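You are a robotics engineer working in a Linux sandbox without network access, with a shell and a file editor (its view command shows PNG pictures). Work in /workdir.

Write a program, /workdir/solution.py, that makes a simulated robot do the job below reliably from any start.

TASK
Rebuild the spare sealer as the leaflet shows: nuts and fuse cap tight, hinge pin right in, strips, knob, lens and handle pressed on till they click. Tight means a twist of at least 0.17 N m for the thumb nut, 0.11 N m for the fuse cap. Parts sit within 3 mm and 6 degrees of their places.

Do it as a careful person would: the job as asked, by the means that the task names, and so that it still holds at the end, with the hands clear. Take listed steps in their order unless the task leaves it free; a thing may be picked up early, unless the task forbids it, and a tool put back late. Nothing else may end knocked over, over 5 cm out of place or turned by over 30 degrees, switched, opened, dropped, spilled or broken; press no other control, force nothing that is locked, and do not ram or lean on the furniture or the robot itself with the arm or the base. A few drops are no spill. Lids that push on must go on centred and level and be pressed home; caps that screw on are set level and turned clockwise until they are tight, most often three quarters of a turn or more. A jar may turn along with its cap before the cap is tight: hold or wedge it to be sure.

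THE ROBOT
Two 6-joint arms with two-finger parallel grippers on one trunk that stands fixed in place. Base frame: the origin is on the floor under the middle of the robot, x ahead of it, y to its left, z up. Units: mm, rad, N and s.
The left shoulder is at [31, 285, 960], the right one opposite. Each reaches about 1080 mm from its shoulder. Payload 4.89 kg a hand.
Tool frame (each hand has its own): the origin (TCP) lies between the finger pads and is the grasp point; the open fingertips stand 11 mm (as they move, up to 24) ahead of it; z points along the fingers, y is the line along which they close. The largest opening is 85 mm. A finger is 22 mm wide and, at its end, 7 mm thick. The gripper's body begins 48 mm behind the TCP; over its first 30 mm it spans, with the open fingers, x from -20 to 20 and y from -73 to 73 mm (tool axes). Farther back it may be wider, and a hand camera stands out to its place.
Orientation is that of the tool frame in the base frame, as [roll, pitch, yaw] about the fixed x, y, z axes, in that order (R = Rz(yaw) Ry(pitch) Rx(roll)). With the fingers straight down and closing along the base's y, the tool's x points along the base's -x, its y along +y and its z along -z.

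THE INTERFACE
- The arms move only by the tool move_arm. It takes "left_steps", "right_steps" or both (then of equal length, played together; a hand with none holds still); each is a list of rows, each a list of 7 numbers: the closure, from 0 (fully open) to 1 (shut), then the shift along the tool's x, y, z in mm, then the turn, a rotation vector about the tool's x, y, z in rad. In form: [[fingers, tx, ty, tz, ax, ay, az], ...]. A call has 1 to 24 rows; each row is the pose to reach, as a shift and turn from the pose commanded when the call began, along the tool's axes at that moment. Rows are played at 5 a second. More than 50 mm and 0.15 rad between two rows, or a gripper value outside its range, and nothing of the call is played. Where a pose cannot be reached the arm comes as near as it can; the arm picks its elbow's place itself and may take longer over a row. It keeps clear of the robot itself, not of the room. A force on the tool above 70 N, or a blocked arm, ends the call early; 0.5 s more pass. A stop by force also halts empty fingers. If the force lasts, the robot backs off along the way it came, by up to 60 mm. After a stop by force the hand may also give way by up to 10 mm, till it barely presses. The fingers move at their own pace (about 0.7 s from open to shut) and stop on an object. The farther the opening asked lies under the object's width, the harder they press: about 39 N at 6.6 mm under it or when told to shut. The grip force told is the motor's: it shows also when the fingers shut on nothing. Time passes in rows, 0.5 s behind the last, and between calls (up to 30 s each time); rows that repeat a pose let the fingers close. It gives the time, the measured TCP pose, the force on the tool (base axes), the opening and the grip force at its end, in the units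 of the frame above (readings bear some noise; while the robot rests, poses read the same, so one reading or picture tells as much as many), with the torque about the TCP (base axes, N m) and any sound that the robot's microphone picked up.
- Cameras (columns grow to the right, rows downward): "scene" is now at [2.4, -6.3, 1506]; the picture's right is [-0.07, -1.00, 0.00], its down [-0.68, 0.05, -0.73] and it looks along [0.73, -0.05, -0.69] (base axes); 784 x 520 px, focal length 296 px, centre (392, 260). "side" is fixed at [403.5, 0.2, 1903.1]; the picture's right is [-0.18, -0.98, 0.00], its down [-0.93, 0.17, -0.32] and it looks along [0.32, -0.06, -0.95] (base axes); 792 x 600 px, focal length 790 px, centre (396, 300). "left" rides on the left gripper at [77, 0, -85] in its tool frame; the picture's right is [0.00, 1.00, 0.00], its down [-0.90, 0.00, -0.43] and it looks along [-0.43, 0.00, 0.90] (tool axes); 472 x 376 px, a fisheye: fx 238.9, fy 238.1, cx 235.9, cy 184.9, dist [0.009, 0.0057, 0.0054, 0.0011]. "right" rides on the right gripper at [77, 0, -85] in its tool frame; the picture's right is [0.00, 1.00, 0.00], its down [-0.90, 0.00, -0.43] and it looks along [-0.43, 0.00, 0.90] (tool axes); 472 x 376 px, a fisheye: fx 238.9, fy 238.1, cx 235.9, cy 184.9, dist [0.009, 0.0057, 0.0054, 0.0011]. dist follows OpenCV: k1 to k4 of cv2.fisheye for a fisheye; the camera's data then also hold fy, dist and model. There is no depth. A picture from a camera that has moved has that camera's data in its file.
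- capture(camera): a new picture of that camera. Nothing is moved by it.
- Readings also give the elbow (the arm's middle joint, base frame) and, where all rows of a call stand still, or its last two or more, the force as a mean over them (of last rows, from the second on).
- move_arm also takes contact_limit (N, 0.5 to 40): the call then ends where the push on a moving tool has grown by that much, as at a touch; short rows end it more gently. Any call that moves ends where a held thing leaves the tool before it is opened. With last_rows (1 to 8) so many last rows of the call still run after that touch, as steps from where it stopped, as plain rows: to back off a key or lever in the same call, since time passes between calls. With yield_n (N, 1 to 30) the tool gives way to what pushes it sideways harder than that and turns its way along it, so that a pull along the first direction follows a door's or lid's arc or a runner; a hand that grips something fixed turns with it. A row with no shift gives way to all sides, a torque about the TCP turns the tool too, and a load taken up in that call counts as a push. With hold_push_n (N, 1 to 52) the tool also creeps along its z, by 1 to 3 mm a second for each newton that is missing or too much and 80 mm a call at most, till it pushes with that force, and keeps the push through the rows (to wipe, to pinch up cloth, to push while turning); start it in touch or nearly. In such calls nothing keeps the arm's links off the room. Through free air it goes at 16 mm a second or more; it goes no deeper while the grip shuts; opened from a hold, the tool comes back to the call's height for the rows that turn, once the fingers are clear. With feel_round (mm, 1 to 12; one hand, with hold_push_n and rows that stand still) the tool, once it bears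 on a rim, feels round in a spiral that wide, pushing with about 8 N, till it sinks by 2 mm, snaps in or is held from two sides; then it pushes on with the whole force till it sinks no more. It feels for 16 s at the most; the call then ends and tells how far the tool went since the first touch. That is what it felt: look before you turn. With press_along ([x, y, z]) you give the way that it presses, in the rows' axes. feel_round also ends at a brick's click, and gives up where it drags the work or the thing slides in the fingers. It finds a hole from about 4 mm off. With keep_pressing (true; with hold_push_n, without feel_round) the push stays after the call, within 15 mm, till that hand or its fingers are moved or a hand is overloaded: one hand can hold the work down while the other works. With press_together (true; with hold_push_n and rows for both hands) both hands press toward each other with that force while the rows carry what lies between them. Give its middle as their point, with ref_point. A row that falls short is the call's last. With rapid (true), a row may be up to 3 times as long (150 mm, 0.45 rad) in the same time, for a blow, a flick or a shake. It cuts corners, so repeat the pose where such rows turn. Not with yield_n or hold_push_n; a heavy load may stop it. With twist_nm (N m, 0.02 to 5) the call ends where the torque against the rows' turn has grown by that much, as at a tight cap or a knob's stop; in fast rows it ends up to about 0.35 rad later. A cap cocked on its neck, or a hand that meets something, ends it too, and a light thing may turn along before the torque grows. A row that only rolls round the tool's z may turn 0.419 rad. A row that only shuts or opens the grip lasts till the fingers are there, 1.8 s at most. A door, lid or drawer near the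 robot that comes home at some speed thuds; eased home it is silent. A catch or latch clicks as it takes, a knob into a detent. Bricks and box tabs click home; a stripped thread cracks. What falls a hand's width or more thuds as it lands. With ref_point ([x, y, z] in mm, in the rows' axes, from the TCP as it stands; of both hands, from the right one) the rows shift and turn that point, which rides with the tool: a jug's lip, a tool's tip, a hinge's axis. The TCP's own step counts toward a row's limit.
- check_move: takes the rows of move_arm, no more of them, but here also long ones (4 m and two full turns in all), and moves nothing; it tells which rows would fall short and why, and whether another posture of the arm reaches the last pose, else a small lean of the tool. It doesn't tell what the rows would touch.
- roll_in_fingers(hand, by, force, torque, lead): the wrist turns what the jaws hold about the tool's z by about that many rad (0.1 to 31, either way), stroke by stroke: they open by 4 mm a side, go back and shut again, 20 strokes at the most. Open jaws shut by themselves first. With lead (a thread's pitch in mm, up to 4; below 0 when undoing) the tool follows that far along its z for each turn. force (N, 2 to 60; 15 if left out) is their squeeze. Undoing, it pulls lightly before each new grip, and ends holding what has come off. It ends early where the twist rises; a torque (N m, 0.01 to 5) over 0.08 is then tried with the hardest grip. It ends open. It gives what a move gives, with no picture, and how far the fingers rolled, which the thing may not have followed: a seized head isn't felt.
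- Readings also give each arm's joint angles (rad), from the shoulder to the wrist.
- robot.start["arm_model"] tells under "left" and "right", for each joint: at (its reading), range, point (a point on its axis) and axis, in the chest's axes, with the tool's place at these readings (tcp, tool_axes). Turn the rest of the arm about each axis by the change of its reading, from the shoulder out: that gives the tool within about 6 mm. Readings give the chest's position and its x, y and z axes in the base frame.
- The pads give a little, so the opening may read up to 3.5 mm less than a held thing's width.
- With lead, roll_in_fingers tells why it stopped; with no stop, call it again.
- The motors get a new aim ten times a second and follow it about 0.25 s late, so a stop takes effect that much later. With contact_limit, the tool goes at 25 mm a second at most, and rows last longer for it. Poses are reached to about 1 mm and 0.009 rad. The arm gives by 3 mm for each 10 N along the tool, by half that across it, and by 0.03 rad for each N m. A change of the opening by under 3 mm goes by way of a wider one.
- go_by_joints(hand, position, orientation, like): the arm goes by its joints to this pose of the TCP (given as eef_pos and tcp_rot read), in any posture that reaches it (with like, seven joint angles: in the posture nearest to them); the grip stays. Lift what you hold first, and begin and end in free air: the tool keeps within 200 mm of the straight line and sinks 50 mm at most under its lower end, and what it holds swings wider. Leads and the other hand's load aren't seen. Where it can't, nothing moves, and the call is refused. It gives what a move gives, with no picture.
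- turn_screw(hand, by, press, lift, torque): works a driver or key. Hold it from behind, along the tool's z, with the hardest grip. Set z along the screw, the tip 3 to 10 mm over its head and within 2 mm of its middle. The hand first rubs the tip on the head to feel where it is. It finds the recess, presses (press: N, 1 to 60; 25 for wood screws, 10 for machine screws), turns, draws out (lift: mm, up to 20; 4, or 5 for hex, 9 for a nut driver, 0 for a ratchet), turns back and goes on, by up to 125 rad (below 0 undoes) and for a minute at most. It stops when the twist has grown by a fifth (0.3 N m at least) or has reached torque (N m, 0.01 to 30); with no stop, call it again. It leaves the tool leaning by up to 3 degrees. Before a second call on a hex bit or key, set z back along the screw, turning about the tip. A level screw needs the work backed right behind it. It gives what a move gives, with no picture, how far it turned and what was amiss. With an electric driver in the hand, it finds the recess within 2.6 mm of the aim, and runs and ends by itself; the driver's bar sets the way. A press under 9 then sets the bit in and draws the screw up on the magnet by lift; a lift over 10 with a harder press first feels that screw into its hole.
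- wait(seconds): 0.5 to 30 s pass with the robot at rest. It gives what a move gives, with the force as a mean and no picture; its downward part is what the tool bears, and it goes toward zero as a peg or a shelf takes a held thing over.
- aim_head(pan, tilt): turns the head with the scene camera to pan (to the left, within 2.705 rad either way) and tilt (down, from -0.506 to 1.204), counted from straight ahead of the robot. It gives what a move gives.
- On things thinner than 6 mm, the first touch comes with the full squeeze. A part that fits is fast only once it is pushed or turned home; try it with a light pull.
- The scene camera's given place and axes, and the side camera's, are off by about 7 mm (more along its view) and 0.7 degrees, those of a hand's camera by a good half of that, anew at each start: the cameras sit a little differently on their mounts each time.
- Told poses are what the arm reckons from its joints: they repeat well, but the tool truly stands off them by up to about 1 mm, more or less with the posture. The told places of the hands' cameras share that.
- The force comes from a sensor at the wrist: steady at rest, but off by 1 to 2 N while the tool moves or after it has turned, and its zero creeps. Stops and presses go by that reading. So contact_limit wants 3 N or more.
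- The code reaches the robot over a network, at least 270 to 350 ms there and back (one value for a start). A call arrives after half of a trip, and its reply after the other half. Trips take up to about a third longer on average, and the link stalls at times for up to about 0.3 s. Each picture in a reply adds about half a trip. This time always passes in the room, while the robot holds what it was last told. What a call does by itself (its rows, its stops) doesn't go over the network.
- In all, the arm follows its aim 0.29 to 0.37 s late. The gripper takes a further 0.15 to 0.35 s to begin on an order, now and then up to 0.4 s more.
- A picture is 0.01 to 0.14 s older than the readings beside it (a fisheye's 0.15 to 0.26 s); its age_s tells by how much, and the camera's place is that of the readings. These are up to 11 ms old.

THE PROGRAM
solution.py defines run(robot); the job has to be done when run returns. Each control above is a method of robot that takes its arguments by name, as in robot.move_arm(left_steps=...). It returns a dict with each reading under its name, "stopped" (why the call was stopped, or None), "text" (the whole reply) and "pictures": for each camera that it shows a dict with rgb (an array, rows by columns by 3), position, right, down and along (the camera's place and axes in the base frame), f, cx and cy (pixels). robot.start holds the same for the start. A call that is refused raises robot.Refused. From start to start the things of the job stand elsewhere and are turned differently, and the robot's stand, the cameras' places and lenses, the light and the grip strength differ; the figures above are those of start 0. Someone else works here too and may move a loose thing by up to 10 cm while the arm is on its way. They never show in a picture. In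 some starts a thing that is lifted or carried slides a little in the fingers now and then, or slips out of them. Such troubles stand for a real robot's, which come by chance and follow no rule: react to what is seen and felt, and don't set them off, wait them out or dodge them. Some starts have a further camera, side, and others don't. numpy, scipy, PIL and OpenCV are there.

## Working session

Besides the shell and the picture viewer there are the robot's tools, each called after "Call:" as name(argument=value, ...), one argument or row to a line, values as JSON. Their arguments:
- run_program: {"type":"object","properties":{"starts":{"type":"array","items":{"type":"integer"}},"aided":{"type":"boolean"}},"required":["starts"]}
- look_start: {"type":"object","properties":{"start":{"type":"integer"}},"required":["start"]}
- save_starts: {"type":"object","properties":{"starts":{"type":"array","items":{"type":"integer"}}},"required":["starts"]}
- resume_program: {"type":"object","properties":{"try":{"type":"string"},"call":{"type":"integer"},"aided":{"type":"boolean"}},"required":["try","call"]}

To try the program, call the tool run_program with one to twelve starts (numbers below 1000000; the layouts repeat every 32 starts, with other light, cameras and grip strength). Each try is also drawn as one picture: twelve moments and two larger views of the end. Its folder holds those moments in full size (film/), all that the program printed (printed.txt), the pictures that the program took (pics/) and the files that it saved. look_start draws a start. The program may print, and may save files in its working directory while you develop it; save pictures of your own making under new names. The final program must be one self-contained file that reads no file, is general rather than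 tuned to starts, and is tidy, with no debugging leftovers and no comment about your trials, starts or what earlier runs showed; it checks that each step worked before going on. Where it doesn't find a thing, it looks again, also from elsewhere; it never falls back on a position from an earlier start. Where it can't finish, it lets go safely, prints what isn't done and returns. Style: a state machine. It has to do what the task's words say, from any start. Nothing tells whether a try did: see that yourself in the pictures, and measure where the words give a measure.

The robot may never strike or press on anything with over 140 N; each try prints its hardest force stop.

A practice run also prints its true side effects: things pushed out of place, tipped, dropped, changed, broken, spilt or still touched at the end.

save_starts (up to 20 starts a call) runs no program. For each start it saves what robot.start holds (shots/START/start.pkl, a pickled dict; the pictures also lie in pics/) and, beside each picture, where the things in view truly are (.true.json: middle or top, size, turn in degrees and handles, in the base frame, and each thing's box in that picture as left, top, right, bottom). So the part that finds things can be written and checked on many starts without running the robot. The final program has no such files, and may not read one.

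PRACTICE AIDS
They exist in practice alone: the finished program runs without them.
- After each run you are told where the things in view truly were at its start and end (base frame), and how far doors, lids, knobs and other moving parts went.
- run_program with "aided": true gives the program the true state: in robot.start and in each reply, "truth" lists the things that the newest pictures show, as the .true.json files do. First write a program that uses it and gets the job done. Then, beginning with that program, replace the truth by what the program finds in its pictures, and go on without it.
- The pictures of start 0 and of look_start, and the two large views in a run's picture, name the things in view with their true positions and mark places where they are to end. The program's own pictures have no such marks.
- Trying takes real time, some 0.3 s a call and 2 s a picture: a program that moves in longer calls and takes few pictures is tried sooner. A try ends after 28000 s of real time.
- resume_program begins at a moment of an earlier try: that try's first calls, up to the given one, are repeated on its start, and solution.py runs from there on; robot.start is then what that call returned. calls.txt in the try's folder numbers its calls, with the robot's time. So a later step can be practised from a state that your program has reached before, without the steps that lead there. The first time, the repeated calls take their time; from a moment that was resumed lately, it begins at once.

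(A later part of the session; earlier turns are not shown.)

```bash
cd /workdir && cat dev/p5_hand.py dev/p6_bench.py
```

```text
# --------------------------------------------------------------------------
# Moving a hand
# --------------------------------------------------------------------------
SCATTER = np.diag([0.45] * 3 + [0.004] * 3) ** 2      # of the poses reached about those commanded
EMPTY = 1.5                                # fingers closer than this hold nothing
GIVE = 0.3                                 # mm by which the arm gives for each newton


def between(start, goal, step, angle=0.14):
    """Poses along the straight way to a goal, no farther apart than a step and an angle."""
    way, swing = goal[:3, 3] - start[:3, 3], turn_vector(goal[:3, :3] @ start[:3, :3].T)
    n = int(max(norm(way) / step, norm(swing) / angle)) + 1
    return [pose(start[:3, 3] + way * k / n, turn(swing * k / n) @ start[:3, :3]) for k in range(1, n + 1)]


def apart(A, B):
    """The distance and the angle between two poses."""
    return norm(A[:3, 3] - B[:3, 3]), norm(turn_vector(A[:3, :3] @ B[:3, :3].T))


def thinned(path, step, angle):
    """As few poses along a path as keep within a step and an angle of each other."""
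    dense = [T for A, B in zip(path, path[1:]) for T in between(A, B, step / 6, angle / 6)]
    kept = [path[0]]
    for T, following in zip(dense, dense[1:]):
        distance, swing = apart(kept[-1], following)
        if distance > step or swing > angle:
            kept.append(T)
    return kept[1:] + [path[-1]]


class Hand(Arm):
    def __init__(self, robot, name, bench, sounds):
        super().__init__(name, bench)
        self.robot = robot
        self.mount = np.eye(4)             # from the camera's told pose to its true one
        self.tint = None
        self.parked = False
        self.sounds = sounds               # a list to which it adds what it hears
        self.reply = robot.start
        self.aim = self.reckoned()         # the commanded pose, in the base frame
        self.doubt = SCATTER               # the covariance of its error
        self.opening = min(self.gap, OPENING)

    def reading(self, name):
        return np.asarray(self.reply[f'{self.name}_{name}'], float)

    def reckoned(self):
        roll, pitch, yaw = self.reading('tcp_rot')
        return pose(self.reading('eef_pos'), turn(Z * yaw) @ turn(Y * pitch) @ turn(X * roll))

    @property
    def T(self):
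        return inverse(self.bench) @ self.aim

    @property
    def actual(self):
        """The tool's pose at its measured place."""
        return inverse(self.bench) @ pose(self.reading('eef_pos'), self.aim[:3, :3])

    @property
    def gap(self):
        return float(self.reading('finger_gap'))

    @property
    def force(self):
        return self.reading('force') @ self.bench[:3, :3]

    @property
    def twist(self):
        return self.reading('wrist_torque')[2]

    def track(self, aim):
        """Note a newly commanded pose. Rows are relative, so the readings are used to keep it from drifting."""
        lever = np.eye(6)
        lever[:3, 3:] = np.cross(np.eye(3), (aim - self.aim)[:3, 3]).T
        doubt = lever @ self.doubt @ lever.T + SCATTER / 200
        gain = doubt @ np.linalg.inv(doubt + SCATTER)
        measured = self.reckoned()
        miss = np.r_[(measured - aim)[:3, 3], turn_vector(measured[:3, :3] @ aim[:3, :3].T)]
        self.aim, self.doubt = nudged(aim, aim[:3, 3], gain @ miss), doubt - gain @ doubt

    def follow(self, poses, opening=None, free=True, **options):
        """Play poses as rows; a hand that grips something fixed is not free. Gives the reason if it was stopped."""
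        self.opening = self.opening if opening is None else float(np.clip(opening, 0, OPENING))
        for first in range(0, len(poses), 24):
            some = poses[first:first + 24]
            moves = inverse(self.T) @ np.array(some)
            rows = [[1 - self.opening / OPENING, *map(float, (*M[:3, 3], *turn_vector(M[:3, :3])))] for M in moves]
            self.reply = self.robot.move_arm(**{f'{self.name}_steps': rows}, **options)
            self.sounds.append(self.reply.get('heard') or '')
            aim, measured, stopped = self.bench @ some[-1], self.reckoned(), self.reply['stopped']
            if stopped and "on the row's line" in stopped and apart(aim, self.aim)[1] < 0.003:
                way = unit((aim - self.aim)[:3, 3])
                aim = shifted(self.aim, way * (way @ (measured - self.aim)[:3, 3]))
            elif stopped or 'hold_push_n' in options:
                aim, self.doubt = measured, 2 * SCATTER
            distance, angle = apart(aim, measured)
            if distance > 10 or angle > 0.06:
                aim, self.doubt, stopped = measured, 100 * SCATTER, stopped or 'the arm fell short'
            if stopped:
                self.aim, self.doubt = aim, self.doubt + SCATTER / 4
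                return stopped
            if free and max(apart(aim, self.aim)) > 0.001:
                self.track(aim)
            else:
                self.aim = aim
        return None

    def move(self, goal, step=20.0, opening=None, **options):
        return self.follow(between(self.T, goal, step), opening, **options)

    def shift(self, way, step=20.0, opening=None, **options):
        return self.move(shifted(self.T, way), step, opening, **options)

    def jaws(self, opening):
        self.follow([self.T], opening)

    def grasp(self, width):
        """Shut the fingers. Tells whether they stop on something of this width."""
        self.jaws(0)
        return max(width - 4, EMPTY) < self.gap < width + 4

    def roll(self, poses, free=False):
        """Follow poses round the tool's axis, going on when a light grip is taken for a lost one."""
        while poses and (stopped := self.follow(poses, free=free, rapid=True)):
            if self.gap < EMPTY or 'left the tool' not in stopped:
                raise Mishap(f'the {self.name} hand was held up in turning: {stopped}')
            poses = poses[np.argmin([apart(T, self.T)[1] for T in poses]) + 1:]

    def push(self, way, force):
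        """Go slowly along a way. Tells whether something stopped it with this force."""
        return bool(self.shift(way, 2, contact_limit=force))

    def feel(self, way, radius):
        """Press along a way and feel round for a hole."""
        along = [float(a) for a in way @ self.T[:3, :3]]
        if not self.follow([self.T] * 2, hold_push_n=8, press_along=along, feel_round=radius):
            self.aim = shifted(self.reckoned(), -GIVE * self.reading('force'))
            self.doubt = np.diag([2.0] * 3 + [0.004] * 3) ** 2
            self.move(self.actual)

    def travel(self, goal, terrain, opening=None, load=None):
        """Go to a pose over the top of everything; load holds points of a carried part, in the tool frame."""
        widths = {round(self.gap), round(self.gap if opening is None else opening)}
        points = np.vstack([hull(min(w, OPENING), 0) for w in widths] + ([] if load is None else [load]))
        path = self.route(self.T, goal, terrain, points)
        self.parked = False
        step, angle = (46, 0.3) if load is None else (26, 0.14)
        poses = between(self.T, path[0], step / 2) + thinned(path, step, angle) + between(path[-1], goal, 15)
        stopped = self.follow(poses + [goal], opening, rapid=load is None)
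        if stopped:
            raise Mishap(f'the {self.name} hand was held up: {stopped}')

    def look(self):
        picture = self.robot.capture(camera=self.name)['pictures'][self.name]
        told = inverse(self.bench) @ camera_pose(picture)
        fingers = Shape(*gripper(min(self.gap, OPENING)).moved(inverse(CAMERA @ self.mount))[:14])
        view = View(picture, told @ self.mount, fingers, self.tint)
        view.tool = told @ inverse(CAMERA)
        self.tint = view.tint if self.tint is None else self.tint
        return view

    def calibrate(self, views, sigma, reaches):
        """Fit this arm's bench frame (x, y, z, yaw) and its camera's mount to views of the sealer."""
        def placed(x):
            return self.bench @ flat(*x[:4]), pose(x[4:7] + self.mount[:3, 3], turn(x[7:]) @ self.mount[:3, :3])

        def cameras(x):
            bench, mount = placed(x)
            return [inverse(bench) @ view.told @ mount for view in views]

        x, support, _ = adjust(LANDMARKS, views, cameras, (*sigma, 3, 3, 6, 0.007, 0.007, 0.007), reaches, None, 330)
        for view, C in zip(views, cameras(x)):
            view.C = C
        self.bench, self.mount = placed(x)
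        return support
# --------------------------------------------------------------------------
# What lies where
# --------------------------------------------------------------------------
SEARCH_ORDER = (COVER, HANDLE, TIMER, BAR, ELEMENT, STRIP, ARM, LENS, NUT, BUFFER, BUSH, CAP, KNOB, PIN, FUSE)
RAISED = {BAR: (12,), ELEMENT: (8, 18), ARM: (10,), PIN: (10,)}    # heights of the racks for long parts
FLAT, LEANING = (5, 5, 0, 0, 0, 0.1), (5, 5, 8, 0.05, 0.1, 0.1)    # spreads of a guessed pose
LEAST_SUPPORT = {ARM: 0.36, CAP: 0.38, NUT: 0.4, BAR: 0.4, BUFFER: 0.42, PIN: 0.44, FUSE: 0.47, TIMER: 0.5,
                 COVER: 0.5, KNOB: 0.5, LENS: 0.5, ELEMENT: 0.5, HANDLE: 0.55, STRIP: 0.55, BUSH: 0.55}


def laid_out(kind):
    """The stances in which a part is set out."""
    return [shifted(T, Z * z) for T in stances(kind, [usual_rest(kind)]) for z in (0, *RAISED.get(kind, ()))]


def levelled(kind, T):
    """A long part's pose, rolled so that the faces for the pads stand upright."""
    if kind not in RAISED:
        return T
    axis = T[:3, 2 if kind is PIN else 0]
    return about(apply(T, kind.shape.middle), -axis * np.arctan(T[2, 1] / np.cross(axis, T[:3, 1])[2])) @ T


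def right_side_up(kind, T, views):
    """Of the poses that look like T, the most upright one, unless the views show the dark bores of its underside."""
    circle = np.array([turn(Z * a * DEG) @ X for a in range(0, 360, 30)])

    def evidence(T):
        total = 0.1 * T[2, 2]
        for view, (x, diameter) in product(views, kind.bores):
            centre = apply(T, X * x)
            if unit(centre - view.C[:3, 3]) @ T[:3, 2] > 0.3 and view.shows(centre[None])[0]:
                inner, outer = (sample(view.rgb, view.project(apply(T, X * x + circle * radius))[None]).mean()
                                for radius in (diameter / 5, diameter / 2 + 2))
                total += np.clip(0.8 - inner / max(outer, 1), -0.2, 0.3)
        return total

    return max((T @ about(kind.shape.middle, X * 2 * np.pi * k / kind.faces) for k in range(kind.faces)), key=evidence)


class Hunt:
    """The search for a part that may lie any way up and on anything: poses are guessed, sifted and varied."""

    def __init__(self, kind, views, known, clutter):
        self.kind, self.shape = kind, kind.shape
        self.surprises = [Surprise(view, kind.shape, [TABLE, *known]) for view in views]
        heights = relief(known)
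        self.floor, self.ceiling = cv2.erode(heights, np.ones((5, 5))).ravel() / 10, widened(heights, 4).ravel() / 10
        self.cluttered = clutter.ravel() > 0
        self.skin = skin(kind.shape, max(kind.shape.radius / 8, 6))
        self.chance = np.random.default_rng(len(views))

    def worth(self, poses):
        """In how many views the part would explain what is seen at each pose; less if it could not lie so."""
        gain = sum(surprise.of(poses) for surprise in self.surprises) / silhouettes(self.shape)[2].mean()
        points = carried(poses, self.skin)
        under, z = cells(points), points[..., 2]
        sunk, afloat = np.clip(self.floor[under] - z - 1, 0, 10).mean(1), (z - self.ceiling[under]).min(1)
        doubt = 0.6 * ramp(sunk, 0, 3) + 0.4 * ramp(afloat, 1, 15) + 0.7 * self.cluttered[under].mean(1)
        return gain - np.abs(gain) * doubt

    def guesses(self, count):
        """Poses in which the part covers spots of its colours on which the views agree."""
        chance = self.chance
        spots, solids = (np.concatenate(column) for column in zip(*(s.spots(3000, chance) for s in self.surprises)))
        odds = np.maximum(sum(surprise.at(spots, solids) for surprise in self.surprises), 1e-4).astype(float) ** 2
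        odds[self.cluttered[cells(spots)]] /= 20
        k = chance.choice(len(odds), count, p=odds / odds.sum())
        yaws, rests = np.outer(chance.uniform(0, 2 * np.pi, count), Z), chance.choice([0 * Z, *self.kind.rests], count)
        inside = self.shape.centre[solids[k]] + self.shape.half[solids[k]] * chance.uniform(-0.8, 0.8, (count, 3))
        return poses_from(Rotation.from_rotvec(yaws) * Rotation.from_rotvec(rests), inside, spots[k])

    def varied(self, poses, size):
        """Each pose moved by about a size; some are rolled over or turned round as well."""
        chance, n, extent = self.chance, len(poses), np.ptp(self.skin, axis=0) / 2
        steps = size * chance.normal(size=(n, 6)) * chance.uniform(0.2, 1.5, (n, 1)) * (chance.random((n, 6)) < 0.6)
        leaps = np.c_[chance.uniform(-1, 1, n), np.ones((n, 2))] * np.pi * (chance.random((n, 3)) < 0.07)
        turns = Rotation.from_rotvec(1.4 * steps[:, 3:] / np.sqrt(extent @ extent - extent ** 2))
        places = self.shape.middle + steps[:, :3] * np.maximum(extent / 40, 1)
        return poses @ poses_from(turns * Rotation.from_euler('xyz', leaps), self.shape.middle, places)

    def improved(self, poses, sizes):
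        for size in sizes:
            trials = np.stack([poses, *np.split(self.varied(np.tile(poses, (30, 1, 1)), size), 30)])
            best = self.worth(np.vstack(trials)).reshape(len(trials), -1).argmax(0)
            poses = trials[best, np.arange(len(poses))]
        return poses

    def sifted(self, poses, count):
        """The best few of the poses, not too like each other."""
        worth, kept = self.worth(poses), []
        middles = carried(poses, self.shape.middle[None])[:, 0]
        ups = poses[:, 2, :3] if self.kind.turns == 1 else np.c_[np.abs(poses[:, 2, :2]), poses[:, 2, 2]]
        for _ in range(count):
            k = worth.argmax()
            kept.append(poses[k])
            gaps = norm(middles - middles[k])
            worth -= 0.08 * np.abs(worth) * (gaps < 6 + self.shape.radius / 3)
            worth -= 99 * ((gaps < 7) & (norm(ups - ups[k]) < 0.3))
        return np.array(kept)

    def likeliest(self, hints):
        poses = self.improved(np.array([*self.sifted(self.guesses(6000), 50), *hints]), (8, 8, 6, 6, 4, 4))
        return self.sifted(self.improved(self.sifted(poses, 18), np.geomspace(5, 1, 18)), 6)

    def settled(self, T):
        """The pose in which a part near T would lie flat on what is under it; None if there is none."""
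        ups = np.array([turn(rest)[2] @ like[:3, :3] for rest in (0 * Z, *self.kind.rests) for like in self.kind.likenesses])
        up = T[:3, :3] @ ups[(ups @ T[2, :3]).argmax()]
        level = about(apply(T, self.shape.middle), unit(np.cross(up, Z)) * np.arccos(min(up[2], 1))) @ T
        points = apply(level, skin(self.shape, 5))
        level = shifted(level, Z * (self.floor[cells(points)] - points[:, 2]).max())
        return level if norm(apply(level - T, self.kind.ends)).max() < 9 else None


@dataclass(eq=False)
class Part:
    kind: Kind
    T: np.ndarray = None                   # None while its place is not known
    fitted: bool = False

    @property
    def centre(self):
        return apply(self.T, self.kind.shape.middle)

    @property
    def solids(self):
        return [s for s in self.kind.shape.moved(self.T) if s.colour]


class Bench:
    def __init__(self, leaflet):
        self.leaflet = leaflet
        self.parts = [Part(step.kind) for step in STEPS]
        self.clutter = np.full((len(MAP_X), len(MAP_Y)), 650, np.int16)
        self.shunned = []                  # tool poses that have failed in the present step

    def fixed(self):
        return [*FIXTURES.solids, *LEAFLET_STAND.moved(self.leaflet)]

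    def loose(self, without=None):
        return [s for part in self.parts if part is not without and part.T is not None for s in part.solids]

    def heights(self, without=None):
        return np.maximum(relief(self.fixed() + self.loose(without)), self.clutter)

    def terrain(self, without=None):
        return Terrain(self.heights(without), self.shunned)

    def airspace(self, without=None):
        """The terrain for passing over; it leaves room for small parts wherever they may have got to."""
        return Terrain(np.maximum(self.heights(without), 330))

    def screens(self, place, radius, without=None):
        """The things that may hide what lies within a radius of a place."""
        solids = [s for s in self.fixed() + self.loose(without) if s.colour and s is not BODY]
        return Shape(BODY, *(s for s in solids if Shape(s).distance(place)[0] < radius + 50))

    def fit_leaflet(self, views):
        L = self.leaflet
        found = match(LEAFLET, L, views, (20, 20, 0, 0, 0.02, 0.1), (14, *COARSE), TALL, L[:3, 3], L[:3, :3], 700)
        if found.support > 0.3:
            self.leaflet = found.T

    def fit(self, part, T, views, sigma):
        """Fit a part that lies near T to the views that show it best."""
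        shape = part.kind.shape
        centre, probes = apply(T, shape.middle), apply(T, shape.edges[0][::5])
        screens = self.screens(centre, shape.radius, part)
        views = sorted(views, key=lambda v: norm(v.C[:3, 3] - centre) - 500 * v.shows(probes, screens).mean())[:5]
        return match(shape, T, views, sigma, COARSE, screens, axes=turn(Z * yaw_of(T)))

    def ranked(self, part, trials, views, sigma):
        """The fits from trial poses, the best first."""
        fits = best_first(self.fit(part, T, views, sigma) for T in trials)
        fits += [self.fit(part, m.T, views, sigma) for m in fits[:2]]
        return best_first(m for m in fits if m.seen > 0.8)

    def confirm(self, part, views):
        """A part's pose from views of where it lay, or None if they show that it is gone."""
        shape = part.kind.shape
        found = match(shape, part.T, views, (2, 2, 0, 0, 0, 0.03), COARSE, self.screens(part.centre, shape.radius, part))
        if found.seen < 0.25:
            return part.T
        return found.T if found.support > 0.6 * LEAST_SUPPORT[part.kind] else None

    def seek(self, part, atlas):
        """The pose of a part that lies the way it was set out, or None."""
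        shape = part.kind.shape
        taken = widened(relief(self.loose(part) + FEET + LEAFLET_STAND.moved(self.leaflet)), 3).ravel()
        allowed = taken[cells(lattice(atlas.xs, atlas.ys, 0))] == 0
        trials = atlas.propose(shape, laid_out(part.kind), 4 if part.kind.is_long else 10, allowed)
        if part.kind in (ARM, TIMER, PIN):
            trials += [about(apply(T, shape.middle), Z * np.pi) @ T for T in trials[:3]]
        solid, core = Shape(*SEALER.solids, *self.loose(part)), skin(shape, 6)
        fits = [m for m in self.ranked(part, trials, atlas.views, LEANING if part.kind in RAISED else FLAT)
                if solid.distance(apply(m.T, core)).min() > -3 and solid.distance(apply(m.T, shape.centre[0]))[0] > -1.5]
        return levelled(part.kind, fits[0].T) if fits and fits[0].support > LEAST_SUPPORT[part.kind] else None

    def hunt(self, part, views, hints=()):
        """Fits for a part that may have fallen. Their support also counts how much of the views they explain."""
        hunt = Hunt(part.kind, self.without_leaflet(views), self.fixed() + self.loose(part), widened(self.clutter, 4))
        poses = [*hunt.likeliest(hints), *hints]
        settled = [T for T in map(hunt.settled, poses) if T is not None]
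        free = (3, 3, 3, 0.15, *[min(4 / part.kind.shape.radius, 0.15)] * 2)
        for trials, sigma, odds in ((settled, FLAT, 1), (poses, free, 0.85)):
            for m in self.ranked(part, trials, views, sigma):
                showing = sum(view.shows(apply(m.T, hunt.skin), TALL).mean()
                              for view in views if apart(view.C, m.T)[0] < FARTHEST)
                share = np.clip(hunt.worth(m.T[None])[0] / max(showing, 2.5), 0, 0.8)
                yield Match(right_side_up(part.kind, m.T, views), odds * m.support * (0.3 + share), m.seen)

    def review(self, atlas):
        """Look for the loose parts that these views show to be gone from their places."""
        for part in self.parts:
            if part.T is not None and not part.fitted:
                views = [view for view in atlas.views if norm((view.C[:3, 3] - part.centre)[:2]) < 180]
                if self.confirm(part, views) is None:
                    found = self.seek(part, atlas)
                    part.T = part.T if found is None else found

    def without_leaflet(self, views):
        stand = Shape(*(Solid(s.T, s.half + 2.5, False, s.colour) for s in LEAFLET_STAND.moved(self.leaflet)))
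        for view in views:
            view.blank(stand, view.C)
        return views

    def atlas(self, views):
        return Atlas(self.without_leaflet(views), BENCH_X, BENCH_Y, 2, TALL)

    def survey(self, views):
        """Find all parts that are not yet fitted, and whatever else lies on the table."""
        atlas = self.atlas(views)
        todo = sorted((p for p in self.parts if not p.fitted), key=lambda p: SEARCH_ORDER.index(p.kind))
        for part in todo:
            part.T = None
        for part in todo:
            part.T = self.seek(part, atlas)
        covered = np.ones(self.clutter.shape, np.uint8)
        table = cv2.resize(atlas.layer('table', 0), None, fx=2, fy=2)
        i, j = BENCH_X[0] - MAP_X[0], BENCH_Y[0] - MAP_Y[0]
        covered[i:i + table.shape[0], j:j + table.shape[1]] = table < 0.25
        covered[:i] = 0
        covered[widened(relief(self.fixed() + self.loose()), 9) > 0] = 0
        self.clutter = cv2.morphologyEx(covered, cv2.MORPH_OPEN, np.ones((9, 9))) * np.int16(550)
        self.clutter[i:, np.abs(MAP_Y) > 640] = 1100
        self.clutter[np.ix_(MAP_X > 90, np.abs(MAP_Y) > 660)] = 2900
```

```bash
cd /workdir && cat dev/p1_shapes.py dev/p2_model.py
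```

```text
"""Rebuilds the spare impulse sealer in the order of its leaflet.

The hand cameras are calibrated on the sealer and the parts are found by fitting simple shapes to the pictures. Each
part is then fetched, lined up with its seat by sight, eased in by touch, pressed till it clicks or turned till it is
tight, and checked. A part that has been moved or has fallen is searched for and fetched again. The state machine is
the class Job, at the end.
"""
from copy import copy
from dataclasses import dataclass
from enum import Enum, auto
from functools import cached_property, lru_cache
from itertools import product

import cv2
import numpy as np
from scipy.spatial.transform import Rotation

cv2.setNumThreads(1)


class Mishap(Exception):
    """Something did not go as it should; the step is taken up again from a fresh look."""


# --------------------------------------------------------------------------
# Poses: 4 x 4 matrices, mm and rad
# --------------------------------------------------------------------------
X, Y, Z = np.eye(3)
DEG = np.pi / 180


def turn(vector):
    return cv2.Rodrigues(np.asarray(vector, float))[0]


def turn_vector(R):
    return cv2.Rodrigues(np.ascontiguousarray(R, float))[0].ravel()


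def pose(p=(0, 0, 0), R=None):
    T = np.eye(4)
    T[:3, 3] = p
    if R is not None:
        T[:3, :3] = R
    return T


def poses_from(rotations, pivots, places):
    """The poses with these rotations that bring the pivots to the places."""
    poses = np.tile(np.eye(4), (len(rotations), 1, 1))
    poses[:, :3, :3], poses[:, :3, 3] = rotations.as_matrix(), places - rotations.apply(pivots)
    return poses


def flat(x, y, z, yaw=0.0):
    return pose((x, y, z), turn(Z * yaw))


def inverse(T):
    return pose(-T[:3, :3].T @ T[:3, 3], T[:3, :3].T)


def apply(T, points):
    return np.asarray(points) @ T[:3, :3].T + T[:3, 3]


def carried(poses, points):
    """The same points at each of several poses."""
    poses = poses.astype(np.float32)
    return points.astype(np.float32) @ poses[:, :3, :3].transpose(0, 2, 1) + poses[:, None, :3, 3]


def shifted(T, shift):
    return pose(T[:3, 3] + shift, T[:3, :3])


def about(point, vector):
    """The motion that turns by a rotation vector about a point."""
    R = turn(vector)
    return pose(point - R @ point, R)


def yaw_of(T):
    return np.arctan2(T[1, 0], T[0, 0])


def wrap(angle):
    return (angle + np.pi) % (2 * np.pi) - np.pi


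def norm(v):
    return np.sqrt(np.einsum('...i,...i', v, v))


def unit(v):
    return v / np.maximum(norm(v), 1e-9)[..., None]


# --------------------------------------------------------------------------
# Shapes made of boxes and cylinders
# --------------------------------------------------------------------------
class Solid:
    """A box, or a cylinder along its own z. A solid of no colour only adds its outline."""

    def __init__(self, T, half, is_round, colour):
        self.T, self.half, self.is_round, self.colour = T, np.array(half, float), is_round, colour

    def edges(self):
        """Points on the sharp edges, and the edges' directions there."""
        points, ways = [], []
        if self.is_round:
            a = np.linspace(0, 2 * np.pi, int(np.clip(3 * self.half[0], 12, 32)), endpoint=False)
            ring = np.c_[np.cos(a), np.sin(a), 0 * a]
            for z in {-self.half[2], self.half[2]}:
                points.append(ring * self.half[0] + Z * z)
                ways.append(np.cross(Z, ring))
        else:
            for i, way in enumerate(np.eye(3)):
                n = int(min(self.half[i] / 1.4, 8 + self.half[i] / 5))
                along = ((np.arange(n) + 1) / (n + 1) * 2 - 1)[:, None] * way
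                for a, b in ((1, 1), (1, -1), (-1, 1), (-1, -1)):
                    points.append((along + np.roll((0, a, b), i)) * self.half)
                    ways.append(np.tile(way, (n, 1)))
        return apply(self.T, np.vstack(points)), np.vstack(ways) @ self.T[:3, :3].T

    def flanks(self, eye):
        """Points on the two lines that bound a cylinder as seen from the eye."""
        e = apply(inverse(self.T), eye)
        r, n = self.half[0], int(min(self.half[2] / 1.2, 14))
        spread = np.arccos(min(r / max(norm(e[:2]), 1e-6), 1))
        a = np.repeat(np.arctan2(e[1], e[0]) + np.array([-spread, spread]), n)
        z = np.tile(((np.arange(n) + 1) / (n + 1) * 2 - 1) * self.half[2], 2)
        return apply(self.T, np.c_[r * np.cos(a), r * np.sin(a), z]), np.tile(self.T[:3, 2], (2 * n, 1))


def box(x, y, z, colour):
    """A box from three spans; a single number is a width about zero."""
    spans = np.array([(-s / 2, s / 2) if np.isscalar(s) else sorted(s) for s in (x, y, z)])
    return Solid(pose(spans.mean(1)), np.ptp(spans, axis=1) / 2, False, colour)


def rod(diameter, span, colour, at=(0, 0, 0), axis=Z):
    """A cylinder over a span along an axis through a point."""
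    R = turn(np.cross(Z, axis) * np.pi / 2)
    return Solid(pose(np.array(at) + axis * np.mean(span), R),
                 (diameter / 2, diameter / 2, abs(span[1] - span[0]) / 2), True, colour)


def link(a, b, thickness, width):
    """A box between two joints in the y-z plane."""
    a, b = np.array([0, *a], float), np.array([0, *b], float)
    R = turn(X * np.arctan2(b[2] - a[2], b[1] - a[1]))
    return Solid(pose((a + b) / 2, R), np.array([width, norm(b - a) + 0.8 * thickness, thickness]) / 2, False, 'black')


class Shape:
    def __init__(self, *solids):
        self.solids = solids
        self.R = np.array([s.T[:3, :3] for s in solids])
        self.centre = np.array([s.T[:3, 3] for s in solids])
        self.half = np.array([s.half for s in solids])
        self.is_round = np.array([s.is_round for s in solids])
        self.colours = np.array([s.colour or '' for s in solids])

    @cached_property
    def edges(self):
        return tuple(np.vstack(p) for p in zip(*(s.edges() for s in self.solids)))

    @cached_property
    def middle(self):
        return (self.edges[0].min(0) + self.edges[0].max(0)) / 2

    @cached_property
    def radius(self):
        return norm(self.edges[0] - self.middle).max()

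    def moved(self, T):
        return [Solid(T @ s.T, s.half, s.is_round, s.colour) for s in self.solids]

    def local(self, points):
        return (np.atleast_2d(points) - self.centre[:, None]) @ self.R

    def distance(self, points):
        """How far the points lie outside the shape; below zero inside it."""
        q = np.abs(self.local(points))
        k = self.is_round
        q[k, :, 0], q[k, :, 1] = norm(q[k, :, :2]), 0
        q -= self.half[:, None]
        return (norm(np.maximum(q, 0)) + np.minimum(q.max(2), 0)).min(0)

    def cast(self, eyes, rays, grow=0.0):
        """For each solid and ray: the multiple of the ray at which it enters (inf: it misses)."""
        o = self.local(eyes).astype(np.float32)
        d = np.atleast_2d(rays).astype(np.float32) @ self.R.astype(np.float32) + np.float32(1e-9)
        o, d = np.broadcast_arrays(o, d)
        half = np.maximum(self.half + grow, 0.01)[:, None].astype(np.float32)
        mid, span = -o / d, half / np.abs(d)
        k = self.is_round
        if k.any():
            dd = d[k, :, 0] ** 2 + d[k, :, 1] ** 2
            miss = (o[k, :, 0] * d[k, :, 1] - o[k, :, 1] * d[k, :, 0]) ** 2 / dd
            chord = (half[k, :, 0] ** 2 - miss) / dd
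            mid[k, :, 0] = mid[k, :, 1] = -(o[k, :, 0] * d[k, :, 0] + o[k, :, 1] * d[k, :, 1]) / dd
            span[k, :, 0] = span[k, :, 1] = np.sign(chord) * np.sqrt(np.abs(chord))
        a, b = mid - span, mid + span
        enter = np.maximum(np.maximum(a[..., 0], a[..., 1]), a[..., 2])
        leave = np.minimum(np.minimum(b[..., 0], b[..., 1]), b[..., 2])
        return np.where((enter <= leave) & (enter > 0), enter, np.inf)

    def paint(self, eyes, rays):
        """The colour that each ray meets ('' for none), and at which multiple of the ray."""
        hits = self.cast(eyes, rays)
        hits[self.colours == ''] = np.inf
        return np.where(np.isfinite(hits.min(0)), self.colours[hits.argmin(0)], ''), hits.min(0)

    def outline(self, eye):
        """The edge points that the eye sees, and the edges' directions."""
        pieces = [self.edges] + [s.flanks(eye) for s in self.solids if s.is_round and s.colour]
        points, ways = (np.vstack(p) for p in zip(*pieces))
        seen = self.cast(eye, points - eye, -0.15).min(0) > 1 - 0.3 / norm(points - eye)
        return points[seen], ways[seen]


def lattice(xs, ys, z):
    """The points of a level grid, indexed by x and then y."""
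    x, y = np.meshgrid(xs, ys, indexing='ij')
    return np.stack([x, y, np.full(x.shape, z)], axis=-1).astype(np.float32)
# --------------------------------------------------------------------------
# The bench. Its frame has the origin on the table under the middle of the
# sealer, x towards the leaflet, y to the left and z up.
# --------------------------------------------------------------------------
BENCH_HEIGHT = 740.0                       # a first guess; it is measured by touch
BENCH_X, BENCH_Y = (-270, 300), (-600, 580)
DECK = 50.0
LINE = 30.0                                # x of the sealing line
STUDS = (135.0, -105.0)
HINGE = np.array([LINE, -160.0, DECK + 40])


def on_deck(height):
    return DECK, DECK + height


def ring(outer, bore, span, colour, at=(0, 0, 0)):
    return [rod(outer, span, colour, at), rod(bore, (span[1], span[1]), None, at)]


def sealer_fittings():
    solids = ring(23.7, 16.6, on_deck(11.5), 'black', (LINE, 176, 0))
    solids += ring(19.6, 10.2, on_deck(23.6), 'black', (-38, 0, 0))
    solids += [rod(9.6, on_deck(8), 'white', (-38, -65, 0))]
    solids += [rod(5.3, on_deck(35.7), 'brass', (LINE, y, 0)) for y in STUDS]
    solids += [rod(4.3, on_deck(8.4), 'white', (x, y, 0)) for x in (9, 51) for y in (75, -45)]
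    solids += [box((14, 46), (-175.5, -144.5), on_deck(22), 'blue')]
    for s in (1, -1):
        solids += [box((19, 41), (15 + s * 101, 15 + s * 104.3), on_deck(5), 'black'),
                   box((-35 + s * 16.6, -35 + s * 19.4), (74.6, 125.4), on_deck(8), 'black'),
                   box((-54.4, -15.6), (100 + s * 22.6, 100 + s * 25.4), on_deck(8), 'black'),
                   box((LINE + s * 15.8, LINE + s * 21.8), (-181, -139.7), on_deck(55.5), 'blue'),
                   box((14, 46), (-160 + s * 15.5, -160 + s * 18.4), on_deck(35.5 - s * 7.5), 'blue')]
        solids += [rod(8.7, (s * x, s * x), None, HINGE, X) for x in (15.8, 21.8)]
        solids += [box((LINE + t * 7.6, LINE + t * 11), (15 + s * 89, 15 + s * 104.3), on_deck(5), 'black')
                   for t in (1, -1)]
    return solids


def racks():
    solids = [box((-233.3, -113.3), 380, (0, 6), 'wood'),
              box((-232.3, -194.3), (145, 165), (6, 36), 'wood'),
              box((-232.3, -194.3), (-180, -160), (6, 16), 'wood'),
              box((-202.5, -174.5), (-281, -231), (0, 14), 'wood'),
              box((-202.5, -174.5), (-318, -281), (0, 4), 'wood')]
    solids += [box((-168, -113.3), (y - 5, y + 5), (6, 18), 'wood') for y in (65, -65)]
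    for x in (-194.3, -162.3):
        solids += [box((x - 3, x + 3), (-340, -318), (0, 12), 'wood')]
        solids += [box((x - 3, x + 3), (y - 3, y + 3), (0, 19), 'wood') for y in (-337, -321)]
    return solids


TABLE = box(BENCH_X, 1600, (-20, 0), 'table')
BODY = box((-62, 65.3), (-188.5, 193.4), (0, DECK - 0.8), 'blue')
FEET = [box(160, (y - 12, y + 12), (0, 4), 'white') for y in (150, -150)]
SEALER = Shape(BODY, *sealer_fittings())
FIXTURES = Shape(*SEALER.solids, *FEET, *racks())
LANDMARKS = Shape(*SEALER.solids, racks()[0])
RIBS = [flat(x, 0, 18, np.pi / 2) for x in (-140, -148, -132)]
TALL = Shape(BODY, box((8, 52), (-181, -140), on_deck(55), 'blue'))
LEAFLET = Shape(*Shape(box((0, 4), 420, (0, 302), 'white')).moved(pose(R=turn(Y * 24.5 * DEG))))
LEAFLET_STAND = Shape(*LEAFLET.solids, *LEAFLET.moved(flat(254, 0, 0, np.pi)), box((0, 254), 420, (0, 3), 'white'))


# --------------------------------------------------------------------------
# The parts. A part's frame has its origin under its middle; it goes into its
# place along its own -z.
# --------------------------------------------------------------------------
ROUND = 36
ON_SIDE, ON_END, OVERTURNED = X * np.pi / 2, Y * np.pi / 2, X * np.pi


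@dataclass(frozen=True, eq=False)
class Grip:
    """Two opposite faces for the pads. In its own frame they are a width apart in y, and span x and z."""
    width: float
    along: tuple
    up: tuple
    place: tuple = (0, 0, 0)
    turned: tuple = (0, 0, 0)
    pitch: float = 180                     # the fingers may slant this many degrees along the faces


@dataclass(frozen=True, eq=False)
class Kind:
    name: str
    shape: Shape
    turns: int                             # like positions in one turn about its z
    grips: tuple                           # it is fitted with the first; the others serve to shift it
    rests: tuple = ()                      # the ways it may lie, other than upright
    faces: int = 1                         # like positions in one turn about its x, but for ...
    bores: tuple = ()                      # ... the blind holes in its underside: x and diameter

    @cached_property
    def likenesses(self):
        """The turns after which it looks the same."""
        return np.array([flat(0, 0, 0, 2 * np.pi * k / self.turns) for k in range(self.turns)])

    @cached_property
    def is_long(self):
        return bool(self.shape.radius > 40)

    @cached_property
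    def ends(self):
        axis = Z if self.turns == ROUND else X
        return self.shape.middle + np.outer((-0.5, 0.5), axis * np.ptp(self.shape.edges[0] @ axis))


def disc(name, solids, diameter, height, reversible=False, foot=0, bores=()):
    face = (-0.45 * diameter, 0.45 * diameter)
    grips = Grip(diameter, (0, 0), (foot, height)), Grip(height, face, face, Z * height / 2, ON_SIDE, 0)
    rests = (ON_END,) if reversible else (ON_END, OVERTURNED)
    return Kind(name, Shape(*solids), ROUND, grips, rests, 2 if reversible or bores else 1, bores)


def holes(diameter, z, places=((0, 0),)):
    return [rod(diameter, (z, z), None, (x, y, 0)) for x, y in places]


BAR = Kind('insulating bar', Shape(box(200, 14, (0, 14), 'brown')),
           2, (Grip(14, (-100, 100), (0, 14), pitch=60),), faces=4)
BUSH = disc('ceramic bush', ring(18, 6, (0, 14), 'white') + holes(6, 0), 18, 14, True)
ELEMENT = Kind('heating element',
               Shape(box(222, 5, (0, 1), 'white'), *ring(18, 6.4, (0, 6), 'orange', (120, 0, 0)),
                     *ring(18, 6.4, (0, 6), 'orange', (-120, 0, 0))),
               2, (Grip(5, (-90, 90), (0, 1), pitch=60),
                   Grip(5, (-90, 90), (0, 1), Z, OVERTURNED, 45), Grip(6, (-8, 8), (-8, 8), (120, 0, 3), ON_SIDE, 15),
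                   *(Grip(18, (0, 0), (1, 6), X * 120, Z * a * DEG, 15) for a in (0, 45, 90, 135))),
               (OVERTURNED,))
NUT = disc('thumb nut', [*ring(24.7, 5.6, (4, 13), 'brass'), rod(13, (0, 4), 'brass')], 25, 13, foot=4)
COVER = Kind('glass cloth cover',
             Shape(*[box(170, (11 * s, 30 * s), (0, 1), 'white') for s in (1, -1)], box(170, 22, (0, 17), 'wood'),
                   *holes(5.9, 1, product((60, -60), (21, -21)))),
             2, (Grip(22, (-85, 85), (1, 17), pitch=60), Grip(17, (-85, 85), (-22, 4), Z * 8.5, ON_SIDE, 15),
                 Grip(60, (-85, 85), (0, 1), Z, OVERTURNED, 45)),
             (OVERTURNED,))
STRIP = Kind('clamp strip',
             Shape(box(159, 14, (0, 7), 'black'), box(60, 5, (7, 27), 'black'),
                   *holes(5.3, 7, ((60, 0), (-60, 0)))),
             2, (Grip(5, (-30, 30), (7.5, 27), pitch=60), Grip(7.5, (-80, 80), (-7, 7), Z * 3.75, ON_SIDE, 45),
                 Grip(14, (-80, 80), (0, 7), Z * 7, OVERTURNED, 45)),
             (ON_SIDE, X * 103 * DEG, OVERTURNED))
BUFFER = disc('rubber buffer', [rod(16, (3.5, 38.5), 'rubber'), rod(13.2, (0, 42), 'rubber')], 16, 42, True)
FUSE = disc('cartridge fuse', [rod(10, (9.2, 28.8), 'white'), rod(10, (0, 9.2), 'metal'), rod(10, (28.8, 38), 'metal')],
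            10, 38, True)
TIMER = Kind('timer module',
             Shape(box(32, 44, (0, 25.4), 'white'), box((-21, -16), 27.6, (14, 24.6), 'red'),
                   rod(4.7, (25.4, 35), 'white')),
             1, (Grip(44, (-16, 16), (0, 26)), Grip(37, (-13, 13), (14, 24.6), X * -2.5, Z * np.pi / 2)),
             (ON_SIDE, -ON_SIDE, ON_END, -Y * 110 * DEG, -ON_END))
LENS = disc('lamp lens', [rod(18, (0, 13), 'red')], 18, 12, bores=((0, 10),))
CAP = disc('fuse cap', [rod(27, (0, 26.2), 'grey'), rod(24.6, (26.2, 28), 'grey')], 28, 27, bores=((0, 20),))
KNOB = disc('timer knob', [rod(22.4, (0, 15.5), 'black'), rod(19.8, (15.5, 17.5), 'black'),
                           rod(12.2, (17.5, 18), 'white')], 23, 17)
ARM = Kind('spare sealer arm',
           Shape(box((-183.5, 153.5), 30, (24, 42), 'blue'), box((153.5, 183.5), 30, (4, 42), 'blue'),
                 box((-86.5, 73.5), 12, (6, 24), 'metal'), box((-86.5, 73.5), 12, (0, 6), 'white'),
                 *[rod(5.7, (42, 52), 'white', (x, 0, 0)) for x in (-163, -113)],
                 *[rod(8.4, (y, y), None, (168.5, 0, 22), Y) for y in (15, -15)]),
           1, (Grip(30, (-45, 65), (24, 42), pitch=60), Grip(12, (-45, 65), (0, 24), Z * 24, OVERTURNED, 30),
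               *(Grip(18, (-45, 65), (6, 15), Z * 33, s * ON_SIDE, 30) for s in (1, -1))),
           (ON_SIDE, -ON_SIDE))
PIN = Kind('hinge pin',
           Shape(rod(6, (0, 3), 'metal'), rod(7.6, (3, 48), 'metal'), rod(16, (48, 58.5), 'metal'),
                 rod(14.5, (58.5, 61), 'metal')),
           ROUND, (Grip(16, (0, 0), (48, 61)), Grip(8, (0, 0), (15, 45))), (Y * 85 * DEG, OVERTURNED))
HANDLE = Kind('handle', Shape(box(82.6, 38.7, (0, 21), 'black')),
              2, (Grip(40, (-41, 41), (0, 21), pitch=60), Grip(21, (-41, 41), (-19, 19), Z * 10.5, ON_SIDE, 45),
                  Grip(40, (-41, 41), (0, 21), Z * 21, OVERTURNED, 45)),
              (ON_SIDE, OVERTURNED), 2, ((25, 8), (-25, 8)))


def stances(kind, rests, count=None):
    """A part's poses on level ground when it lies in one of these ways, turned all round."""
    found = []
    for rest in rests:
        T = pose(R=turn(rest))
        T[2, 3] = -apply(T, kind.shape.edges[0])[:, 2].min()
        sweep = 2 * np.pi / (kind.turns if abs(T[2, 2]) > 0.99 else 1)
        n = int(sweep * (count / (2 * np.pi) if count else kind.shape.radius / 12 + 2.5)) + 1
        found += [flat(0, 0, 0, yaw) @ T for yaw in np.linspace(0, sweep, n, endpoint=False)]
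    return found


def usual_rest(kind):
    return kind.rests[0] if kind is PIN else np.zeros(3)


# --------------------------------------------------------------------------
# The leaflet's steps
# --------------------------------------------------------------------------
TOLERANCE = 2.6                            # mm by which a part may be found off its place


class Fix(Enum):
    REST = auto()
    CLICK = auto()
    SCREW = auto()
    PUSH = auto()


@dataclass(frozen=True, eq=False)
class Step:
    kind: Kind
    seat: np.ndarray                       # the part's pose when it is in place
    entry: float                           # it meets its counterpart this far from there
    fix: Fix = Fix.REST
    base: Kind = None                      # the part that it goes on, if that is not the sealer itself
    short: float = 0.0                     # the fingers may have to let go this far from its place
    torque: float = 0.0
    pitch: float = 0.0
    thread: float = 0.0                    # the length that is screwed in
    loosens: Kind = None                   # a part that may work loose meanwhile and is seen to once more

    def offset(self, T):
        """How far the worse end of a part at T is from its place: across the way in, and along it."""
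        ends = self.kind.ends
        offsets = carried(inverse(self.seat) @ T @ self.kind.likenesses, ends) - ends
        least = offsets[norm(offsets).max(1).argmin()]
        return norm(least[:, :2]).max(), np.abs(least[:, 2]).max()

    def started(self, T):
        """Whether a part at T is some way into its place."""
        across, along = self.offset(T)
        upright = T[:3, 2] @ self.seat[:3, 2] > np.cos(20 * DEG)
        return upright and across < 3.5 + self.kind.shape.radius / 100 and along < self.entry - 1

    def reached(self, T):
        """Whether a part seen at T is in its place."""
        across, along = self.offset(T)
        return across < TOLERANCE + self.kind.shape.radius / 100 and along < TOLERANCE


def on_line(y, height, x=LINE):
    return flat(x, y, DECK + height, -np.pi / 2)


STEPS = (Step(BAR, on_line(15, 0), 5),
         *(Step(BUSH, on_line(y, 0), 35.5) for y in STUDS),
         Step(ELEMENT, on_line(15, 14), 21.5, short=6),
         *(Step(NUT, on_line(y, 20), 15.5, Fix.SCREW, torque=0.17, pitch=1.0, thread=6.1) for y in STUDS),
         Step(COVER, on_line(15, 0), 15),
         *(Step(STRIP, on_line(15, 1, x), 7.4, Fix.CLICK) for x in (51, 9)),
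         Step(BUFFER, on_line(176, 0), 11.5),
         Step(FUSE, flat(-38, 0, DECK), 23.6),
         Step(TIMER, flat(-35, 100, DECK), 8),
         Step(LENS, flat(-38, -65, DECK), 8, Fix.CLICK),
         Step(CAP, flat(-38, 0, DECK + 14), 24, Fix.SCREW, torque=0.11, pitch=1.5, thread=4.8),
         Step(KNOB, flat(-35, 100, DECK + 26), 9, Fix.CLICK, TIMER),
         Step(ARM, on_line(8.5, 18), 33.5),
         Step(PIN, pose(HINGE + X * 26.2, turn(-Y * np.pi / 2)), 48, Fix.PUSH, short=8),
         Step(HANDLE, on_line(146, 60), 10, Fix.CLICK, ARM, loosens=PIN))


# --------------------------------------------------------------------------
# The gripper, in the tool frame
# --------------------------------------------------------------------------
OPENING = 85.0
PAD = (22.0, 38.0)
DOWN = np.diag([-1.0, 1.0, -1.0])
CAMERA = pose((76.8, 0, -84.35), np.array([[0, -0.902735, -0.430197], [1, 0, 0], [0, -0.430197, 0.902735]]))


def finger_angle(gap):
    return np.arcsin((gap / 2 - 4.9) / 57.15)


def tip_ahead(gap):
    """How far the fingertips stand ahead of the TCP."""
    return 24 - 57.15 * (1 - np.cos(finger_angle(gap)))


def gripper(gap):
    g, t = gap / 2, tip_ahead(gap)
    crank = 0.6 - finger_angle(gap)
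    elbow = (30.6 + 31.7 * np.cos(crank), -88 + 31.7 * np.sin(crank))
    finger = Shape(box(PAD[0], (g, g + 7.5), (t - PAD[1], t), 'black'),
                   box(PAD[0], (g + 7, g + 14.5), (t - 42, t - 6), 'black'),
                   link((g + 8, t - 46), (g + 26, t - 51), 15, 28),
                   link((g + 26, t - 52), elbow, 13, 24),
                   link((g + 8, t - 47), (13, -82), 13, 39),
                   link((30.6, -88), elbow, 15, 30))
    return Shape(*finger.solids, *finger.moved(flat(0, 0, 0, np.pi)),
                 box(26, 44, (-82, -48), 'black'), box(60, 84, (-110, -76), 'black'),
                 rod(84, (-200, -98), 'black'), rod(110, (-300, -190), 'black'),
                 box((60, 102), 46, (-120, -79), 'black'), box((30, 80), 36, (-130, -105), 'black'),
                 box((-57, -29), 38, (-127, -78), 'black'))
```

```bash
cd /workdir && sed -n 345,392p dev/p3_vision.py; echo ...; sed -n 405,467p dev/p4_plan.py; grep -n "#" dev/p3_vision.py dev/p4_plan.py | grep -v "# ---" | cut -c1-170
```

```text
        some = np.resize(met, 100)
        found.append((eyes[some] - np.outer(hits.min(0)[some], way), hits.argmin(0)[some],
                      np.ptp(corners, axis=0).prod() * len(met) / len(eyes)))
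    points, solids, areas = zip(*found)
    return np.float32(points), np.array(solids), np.array(areas)


class Surprise:
    """For each pixel of a view: by how much each solid of a shape would explain it better than the known things do."""

    def __init__(self, view, shape, known):
        self.view, self.shape, self.eye = view, shape, view.C[:3, 3]
        self.rays = view.rays @ view.C[:3, :3].T
        colours, self.depth = np.full(self.rays.shape[:2], '', 'U8'), np.full(self.rays.shape[:2], 1e4)
        for solid in (s for s in known if s.colour):
            way = solid.T[:3, 3] - self.eye
            hits = np.full(self.depth.shape, np.inf)
            near = np.square(self.rays @ way) > way @ way - solid.half @ solid.half
            hits[near] = Shape(solid).cast(self.eye, self.rays[near])[0]
            colours[hits < self.depth], self.depth = solid.colour, np.minimum(hits, self.depth)
        usual = 0
        for colour in np.unique(colours):
            where = cv2.resize(np.uint8(colours == colour), view.rgb.shape[1::-1], interpolation=cv2.INTER_NEAREST)
            usual = np.maximum(usual, cv2.dilate(where, np.ones((4, 4)), anchor=(1, 1)) * view.likeness.get(colour, 255))
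        usual = np.float32(cv2.morphologyEx(usual, cv2.MORPH_CLOSE, np.ones((3, 3))))
        self.gain = np.dstack([(view.likeness.get(c, 0) - usual) * view.clear / 255 ** 2 for c in shape.colours])
        self.gain[(self.gain < 0) & np.isin(shape.colours, GLOSSY) & (view.likeness['table'] > 100)[..., None]] *= 0.4

    def at(self, points, solids):
        """The gain at points on these solids; none where they are hidden."""
        uv = np.clip(self.view.project(points) + 0.5, 0, np.subtract(self.gain.shape[1::-1], 1)).astype(np.int32)
        u, v = uv[..., 0], uv[..., 1]
        shown = norm(points - np.float32(self.eye)) < np.minimum(self.depth[v // 2, u // 2] + 4, FARTHEST)
        return self.gain[v, u, solids] * shown

    def of(self, poses):
        """The area, in square mm, that the shape would explain at each pose."""
        points, solids, areas = silhouettes(self.shape)
        eyes = (self.eye - poses[:, None, :3, 3]) @ poses[:, :3, :3] - self.shape.middle
        way = (eyes[:, 0] @ DIRECTIONS.T).argmax(1)
        return self.at(carried(poses, points[way]), solids[way]).mean(1) * areas[way]

    def spots(self, count, chance):
        """Points somewhat before the known things where the view shows the shape's colours, and the solids."""
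        odds = np.maximum(self.gain[::2, ::2], 0) ** 2 * (self.depth < FARTHEST)[..., None] + 1e-9
        v, u, solids = np.unravel_index(chance.choice(odds.size, count, p=np.ravel(odds / odds.sum())), odds.shape)
        depth = self.depth[v, u] - chance.exponential(18, count)
        return np.float32(self.eye + self.rays[v, u] * depth[:, None]), solids
...
    if kind is ARM:                        # it clings to the table, so it is pushed from one end
        ends = apply(T, [(x, 0, 33) for x in (198, -198)]) - 6 * Z
        for end, other in (ends, ends[::-1]):
            tools = fingertips_on(end)
            way = unit((other - end) * (1, 1, 0))
            yield tools[((carried(tools, hull(0, 0)[:80]) - end) @ way).max(1) < 11], way
        return
    above = apply(T, kind.shape.middle) + Z * 200
    top, bottom = above - Z * min(placed.paint(above, -Z)[1][0], 200), placed.edges[0][:, 2].min()
    tools, tipping = fingertips_on(top), max(0.5 * (top[2] - bottom) - 4, 0)
    points = skin(placed, 5)
    footing = cv2.convexHull(np.float32(points[points[:, 2] < bottom + 4, :2]))
    for way in (turn(Z * (yaw_of(T) + a * DEG)) @ X for a in range(0, 360, 15 if kind.is_long else 30)):
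        if cv2.pointPolygonTest(footing, tuple(top + way * tipping)[:2], True) > -1:
            yield tools, way


def dragging(kind, T, arms, terrain):
    """An arm, its pose at a hemmed-in part and a shift that brings the part to where it can be taken."""
    points = apply(T, skin(kind.shape, 4))
    heights = cv2.erode(terrain.heights.reshape(len(MAP_X), -1), np.ones((5, 5))).ravel()
    points = points[heights[cells(points)] < 10 * points[:, 2] + 15]
    options = []
    for tools, way in ways_to_slide(kind, T):
        costs, snag = {arm: 0 for arm in arms}, 0
        for length in range(0, 120 + int(kind.shape.radius), 5):
            moved = points + way * length
            snag = max(snag, (heights[cells(moved)] / 10 - moved[:, 2]).max())
            if snag > 5 or moved[:, 0].min() < BENCH_X[0]:
                break
            if length in (0, 15, 35, 60, 100, 150, 185, 220, 260, 300):
                there = pose(way * length) @ tools
                cramp = terrain.cramp(there, hull(0, 0))
                costs = {arm: np.maximum(costs[arm], arm.strain(there, terrain, Z * 50) + cramp) for arm in arms}
                arm = min(arms, key=lambda arm: costs[arm].min())
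                if length and np.isfinite(costs[arm].min()):
                    cost = Site(kind, shifted(T, way * length), arms, terrain).least + costs[arm].min() / 2
                    options.append((cost + length / 100 + 6 * (snag > 1.5), arm, tools[costs[arm].argmin()], way * length))
    cost, *drag = min(options, key=lambda option: option[0], default=(np.inf,))
    return drag if np.isfinite(cost) else None


ARC_STEP = 2 * np.pi / 45


def screwing_arc(step, favoured, arms, terrain):
    """An arm, and its poses along the longest clockwise stroke on a nut or cap that is home."""
    grip = step.kind.grips[0]
    options = []
    for pitch in np.array([0, 5, -5, 10, -10, 18, -18]) * DEG:
        R = turn(Y * pitch) @ DOWN
        hold = pose(Z * max(grip.up[1] - 16, 1.5) - tip_ahead(grip.width) * R[:, 2], R)
        tools = np.array([step.seat @ flat(0, 0, 0, -k * ARC_STEP) @ hold for k in range(45)])
        room = np.isfinite(terrain.cramp(tools, hull(grip.width, 7)))
        for arm in arms:
            able = room & np.isfinite(arm.strain(tools, terrain, Z * 35))
            for first in np.flatnonzero(able & ~np.roll(able, 1)):
                count = np.roll(able, -first).argmin()
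                worth = count + 6 * (arm is favoured) - 40 * abs(pitch)
                options.append((worth, arm, np.roll(tools, -first, axis=0)[:count]))
    if not options:
        raise Mishap('there is no room to turn it')
    return max(options, key=lambda option: option[0])[1:]
dev/p3_vision.py:2:# Pictures
dev/p3_vision.py:4:# Hues as multiples of the table's colour, which takes out light and colour cast.
dev/p3_vision.py:9:GLOSSY = ('blue', 'metal')                 # these may look like the table
dev/p3_vision.py:46:        self.tool = None                   # the pose of the hand that bears the camera
dev/p3_vision.py:131:# Fitting shapes to the edges in pictures
dev/p3_vision.py:133:COARSE = (9, 6, 4, 3, 2, 2)                # how far edges are sought in each round, in pixels
dev/p3_vision.py:210:        swell = 0.4 * np.concatenate([t.border for t in used])       # blur swells or shrinks all outlines alike
dev/p3_vision.py:252:# Searching
dev/p4_plan.py:2:# Obstacles, as heights over the bench
dev/p4_plan.py:5:MARGINS = (1, 3, 5, 9)                     # sideways clearances ...
dev/p4_plan.py:6:CRAMPED = np.array([0.0, 0.5, 1.6, 5.0, np.inf])   # ... and the cost of lacking none, one, ... or all of them
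dev/p4_plan.py:86:# What an arm can reach
dev/p4_plan.py:88:ARM_BASE = np.array([60.0, -420.0, 960.0])     # of the right arm; the left one is its mirror image
dev/p4_plan.py:97:        self.bench = bench                 # the bench frame in the base frame, as this arm reckons it
dev/p4_plan.py:175:# Choosing how to hold a part
dev/p4_plan.py:177:RELEASE = 4                                # the fingers let go by opening this much
dev/p4_plan.py:178:DETOUR = 2.0                               # the cost of setting a part down on the way
dev/p4_plan.py:291:    if kind is ELEMENT:                    # its ribbon can only be taken where it lies hollow
dev/p4_plan.py:372:# Pressing, dragging and turning
dev/p4_plan.py:405:    if kind is ARM:                        # it clings to the table, so it is pushed from one end
```

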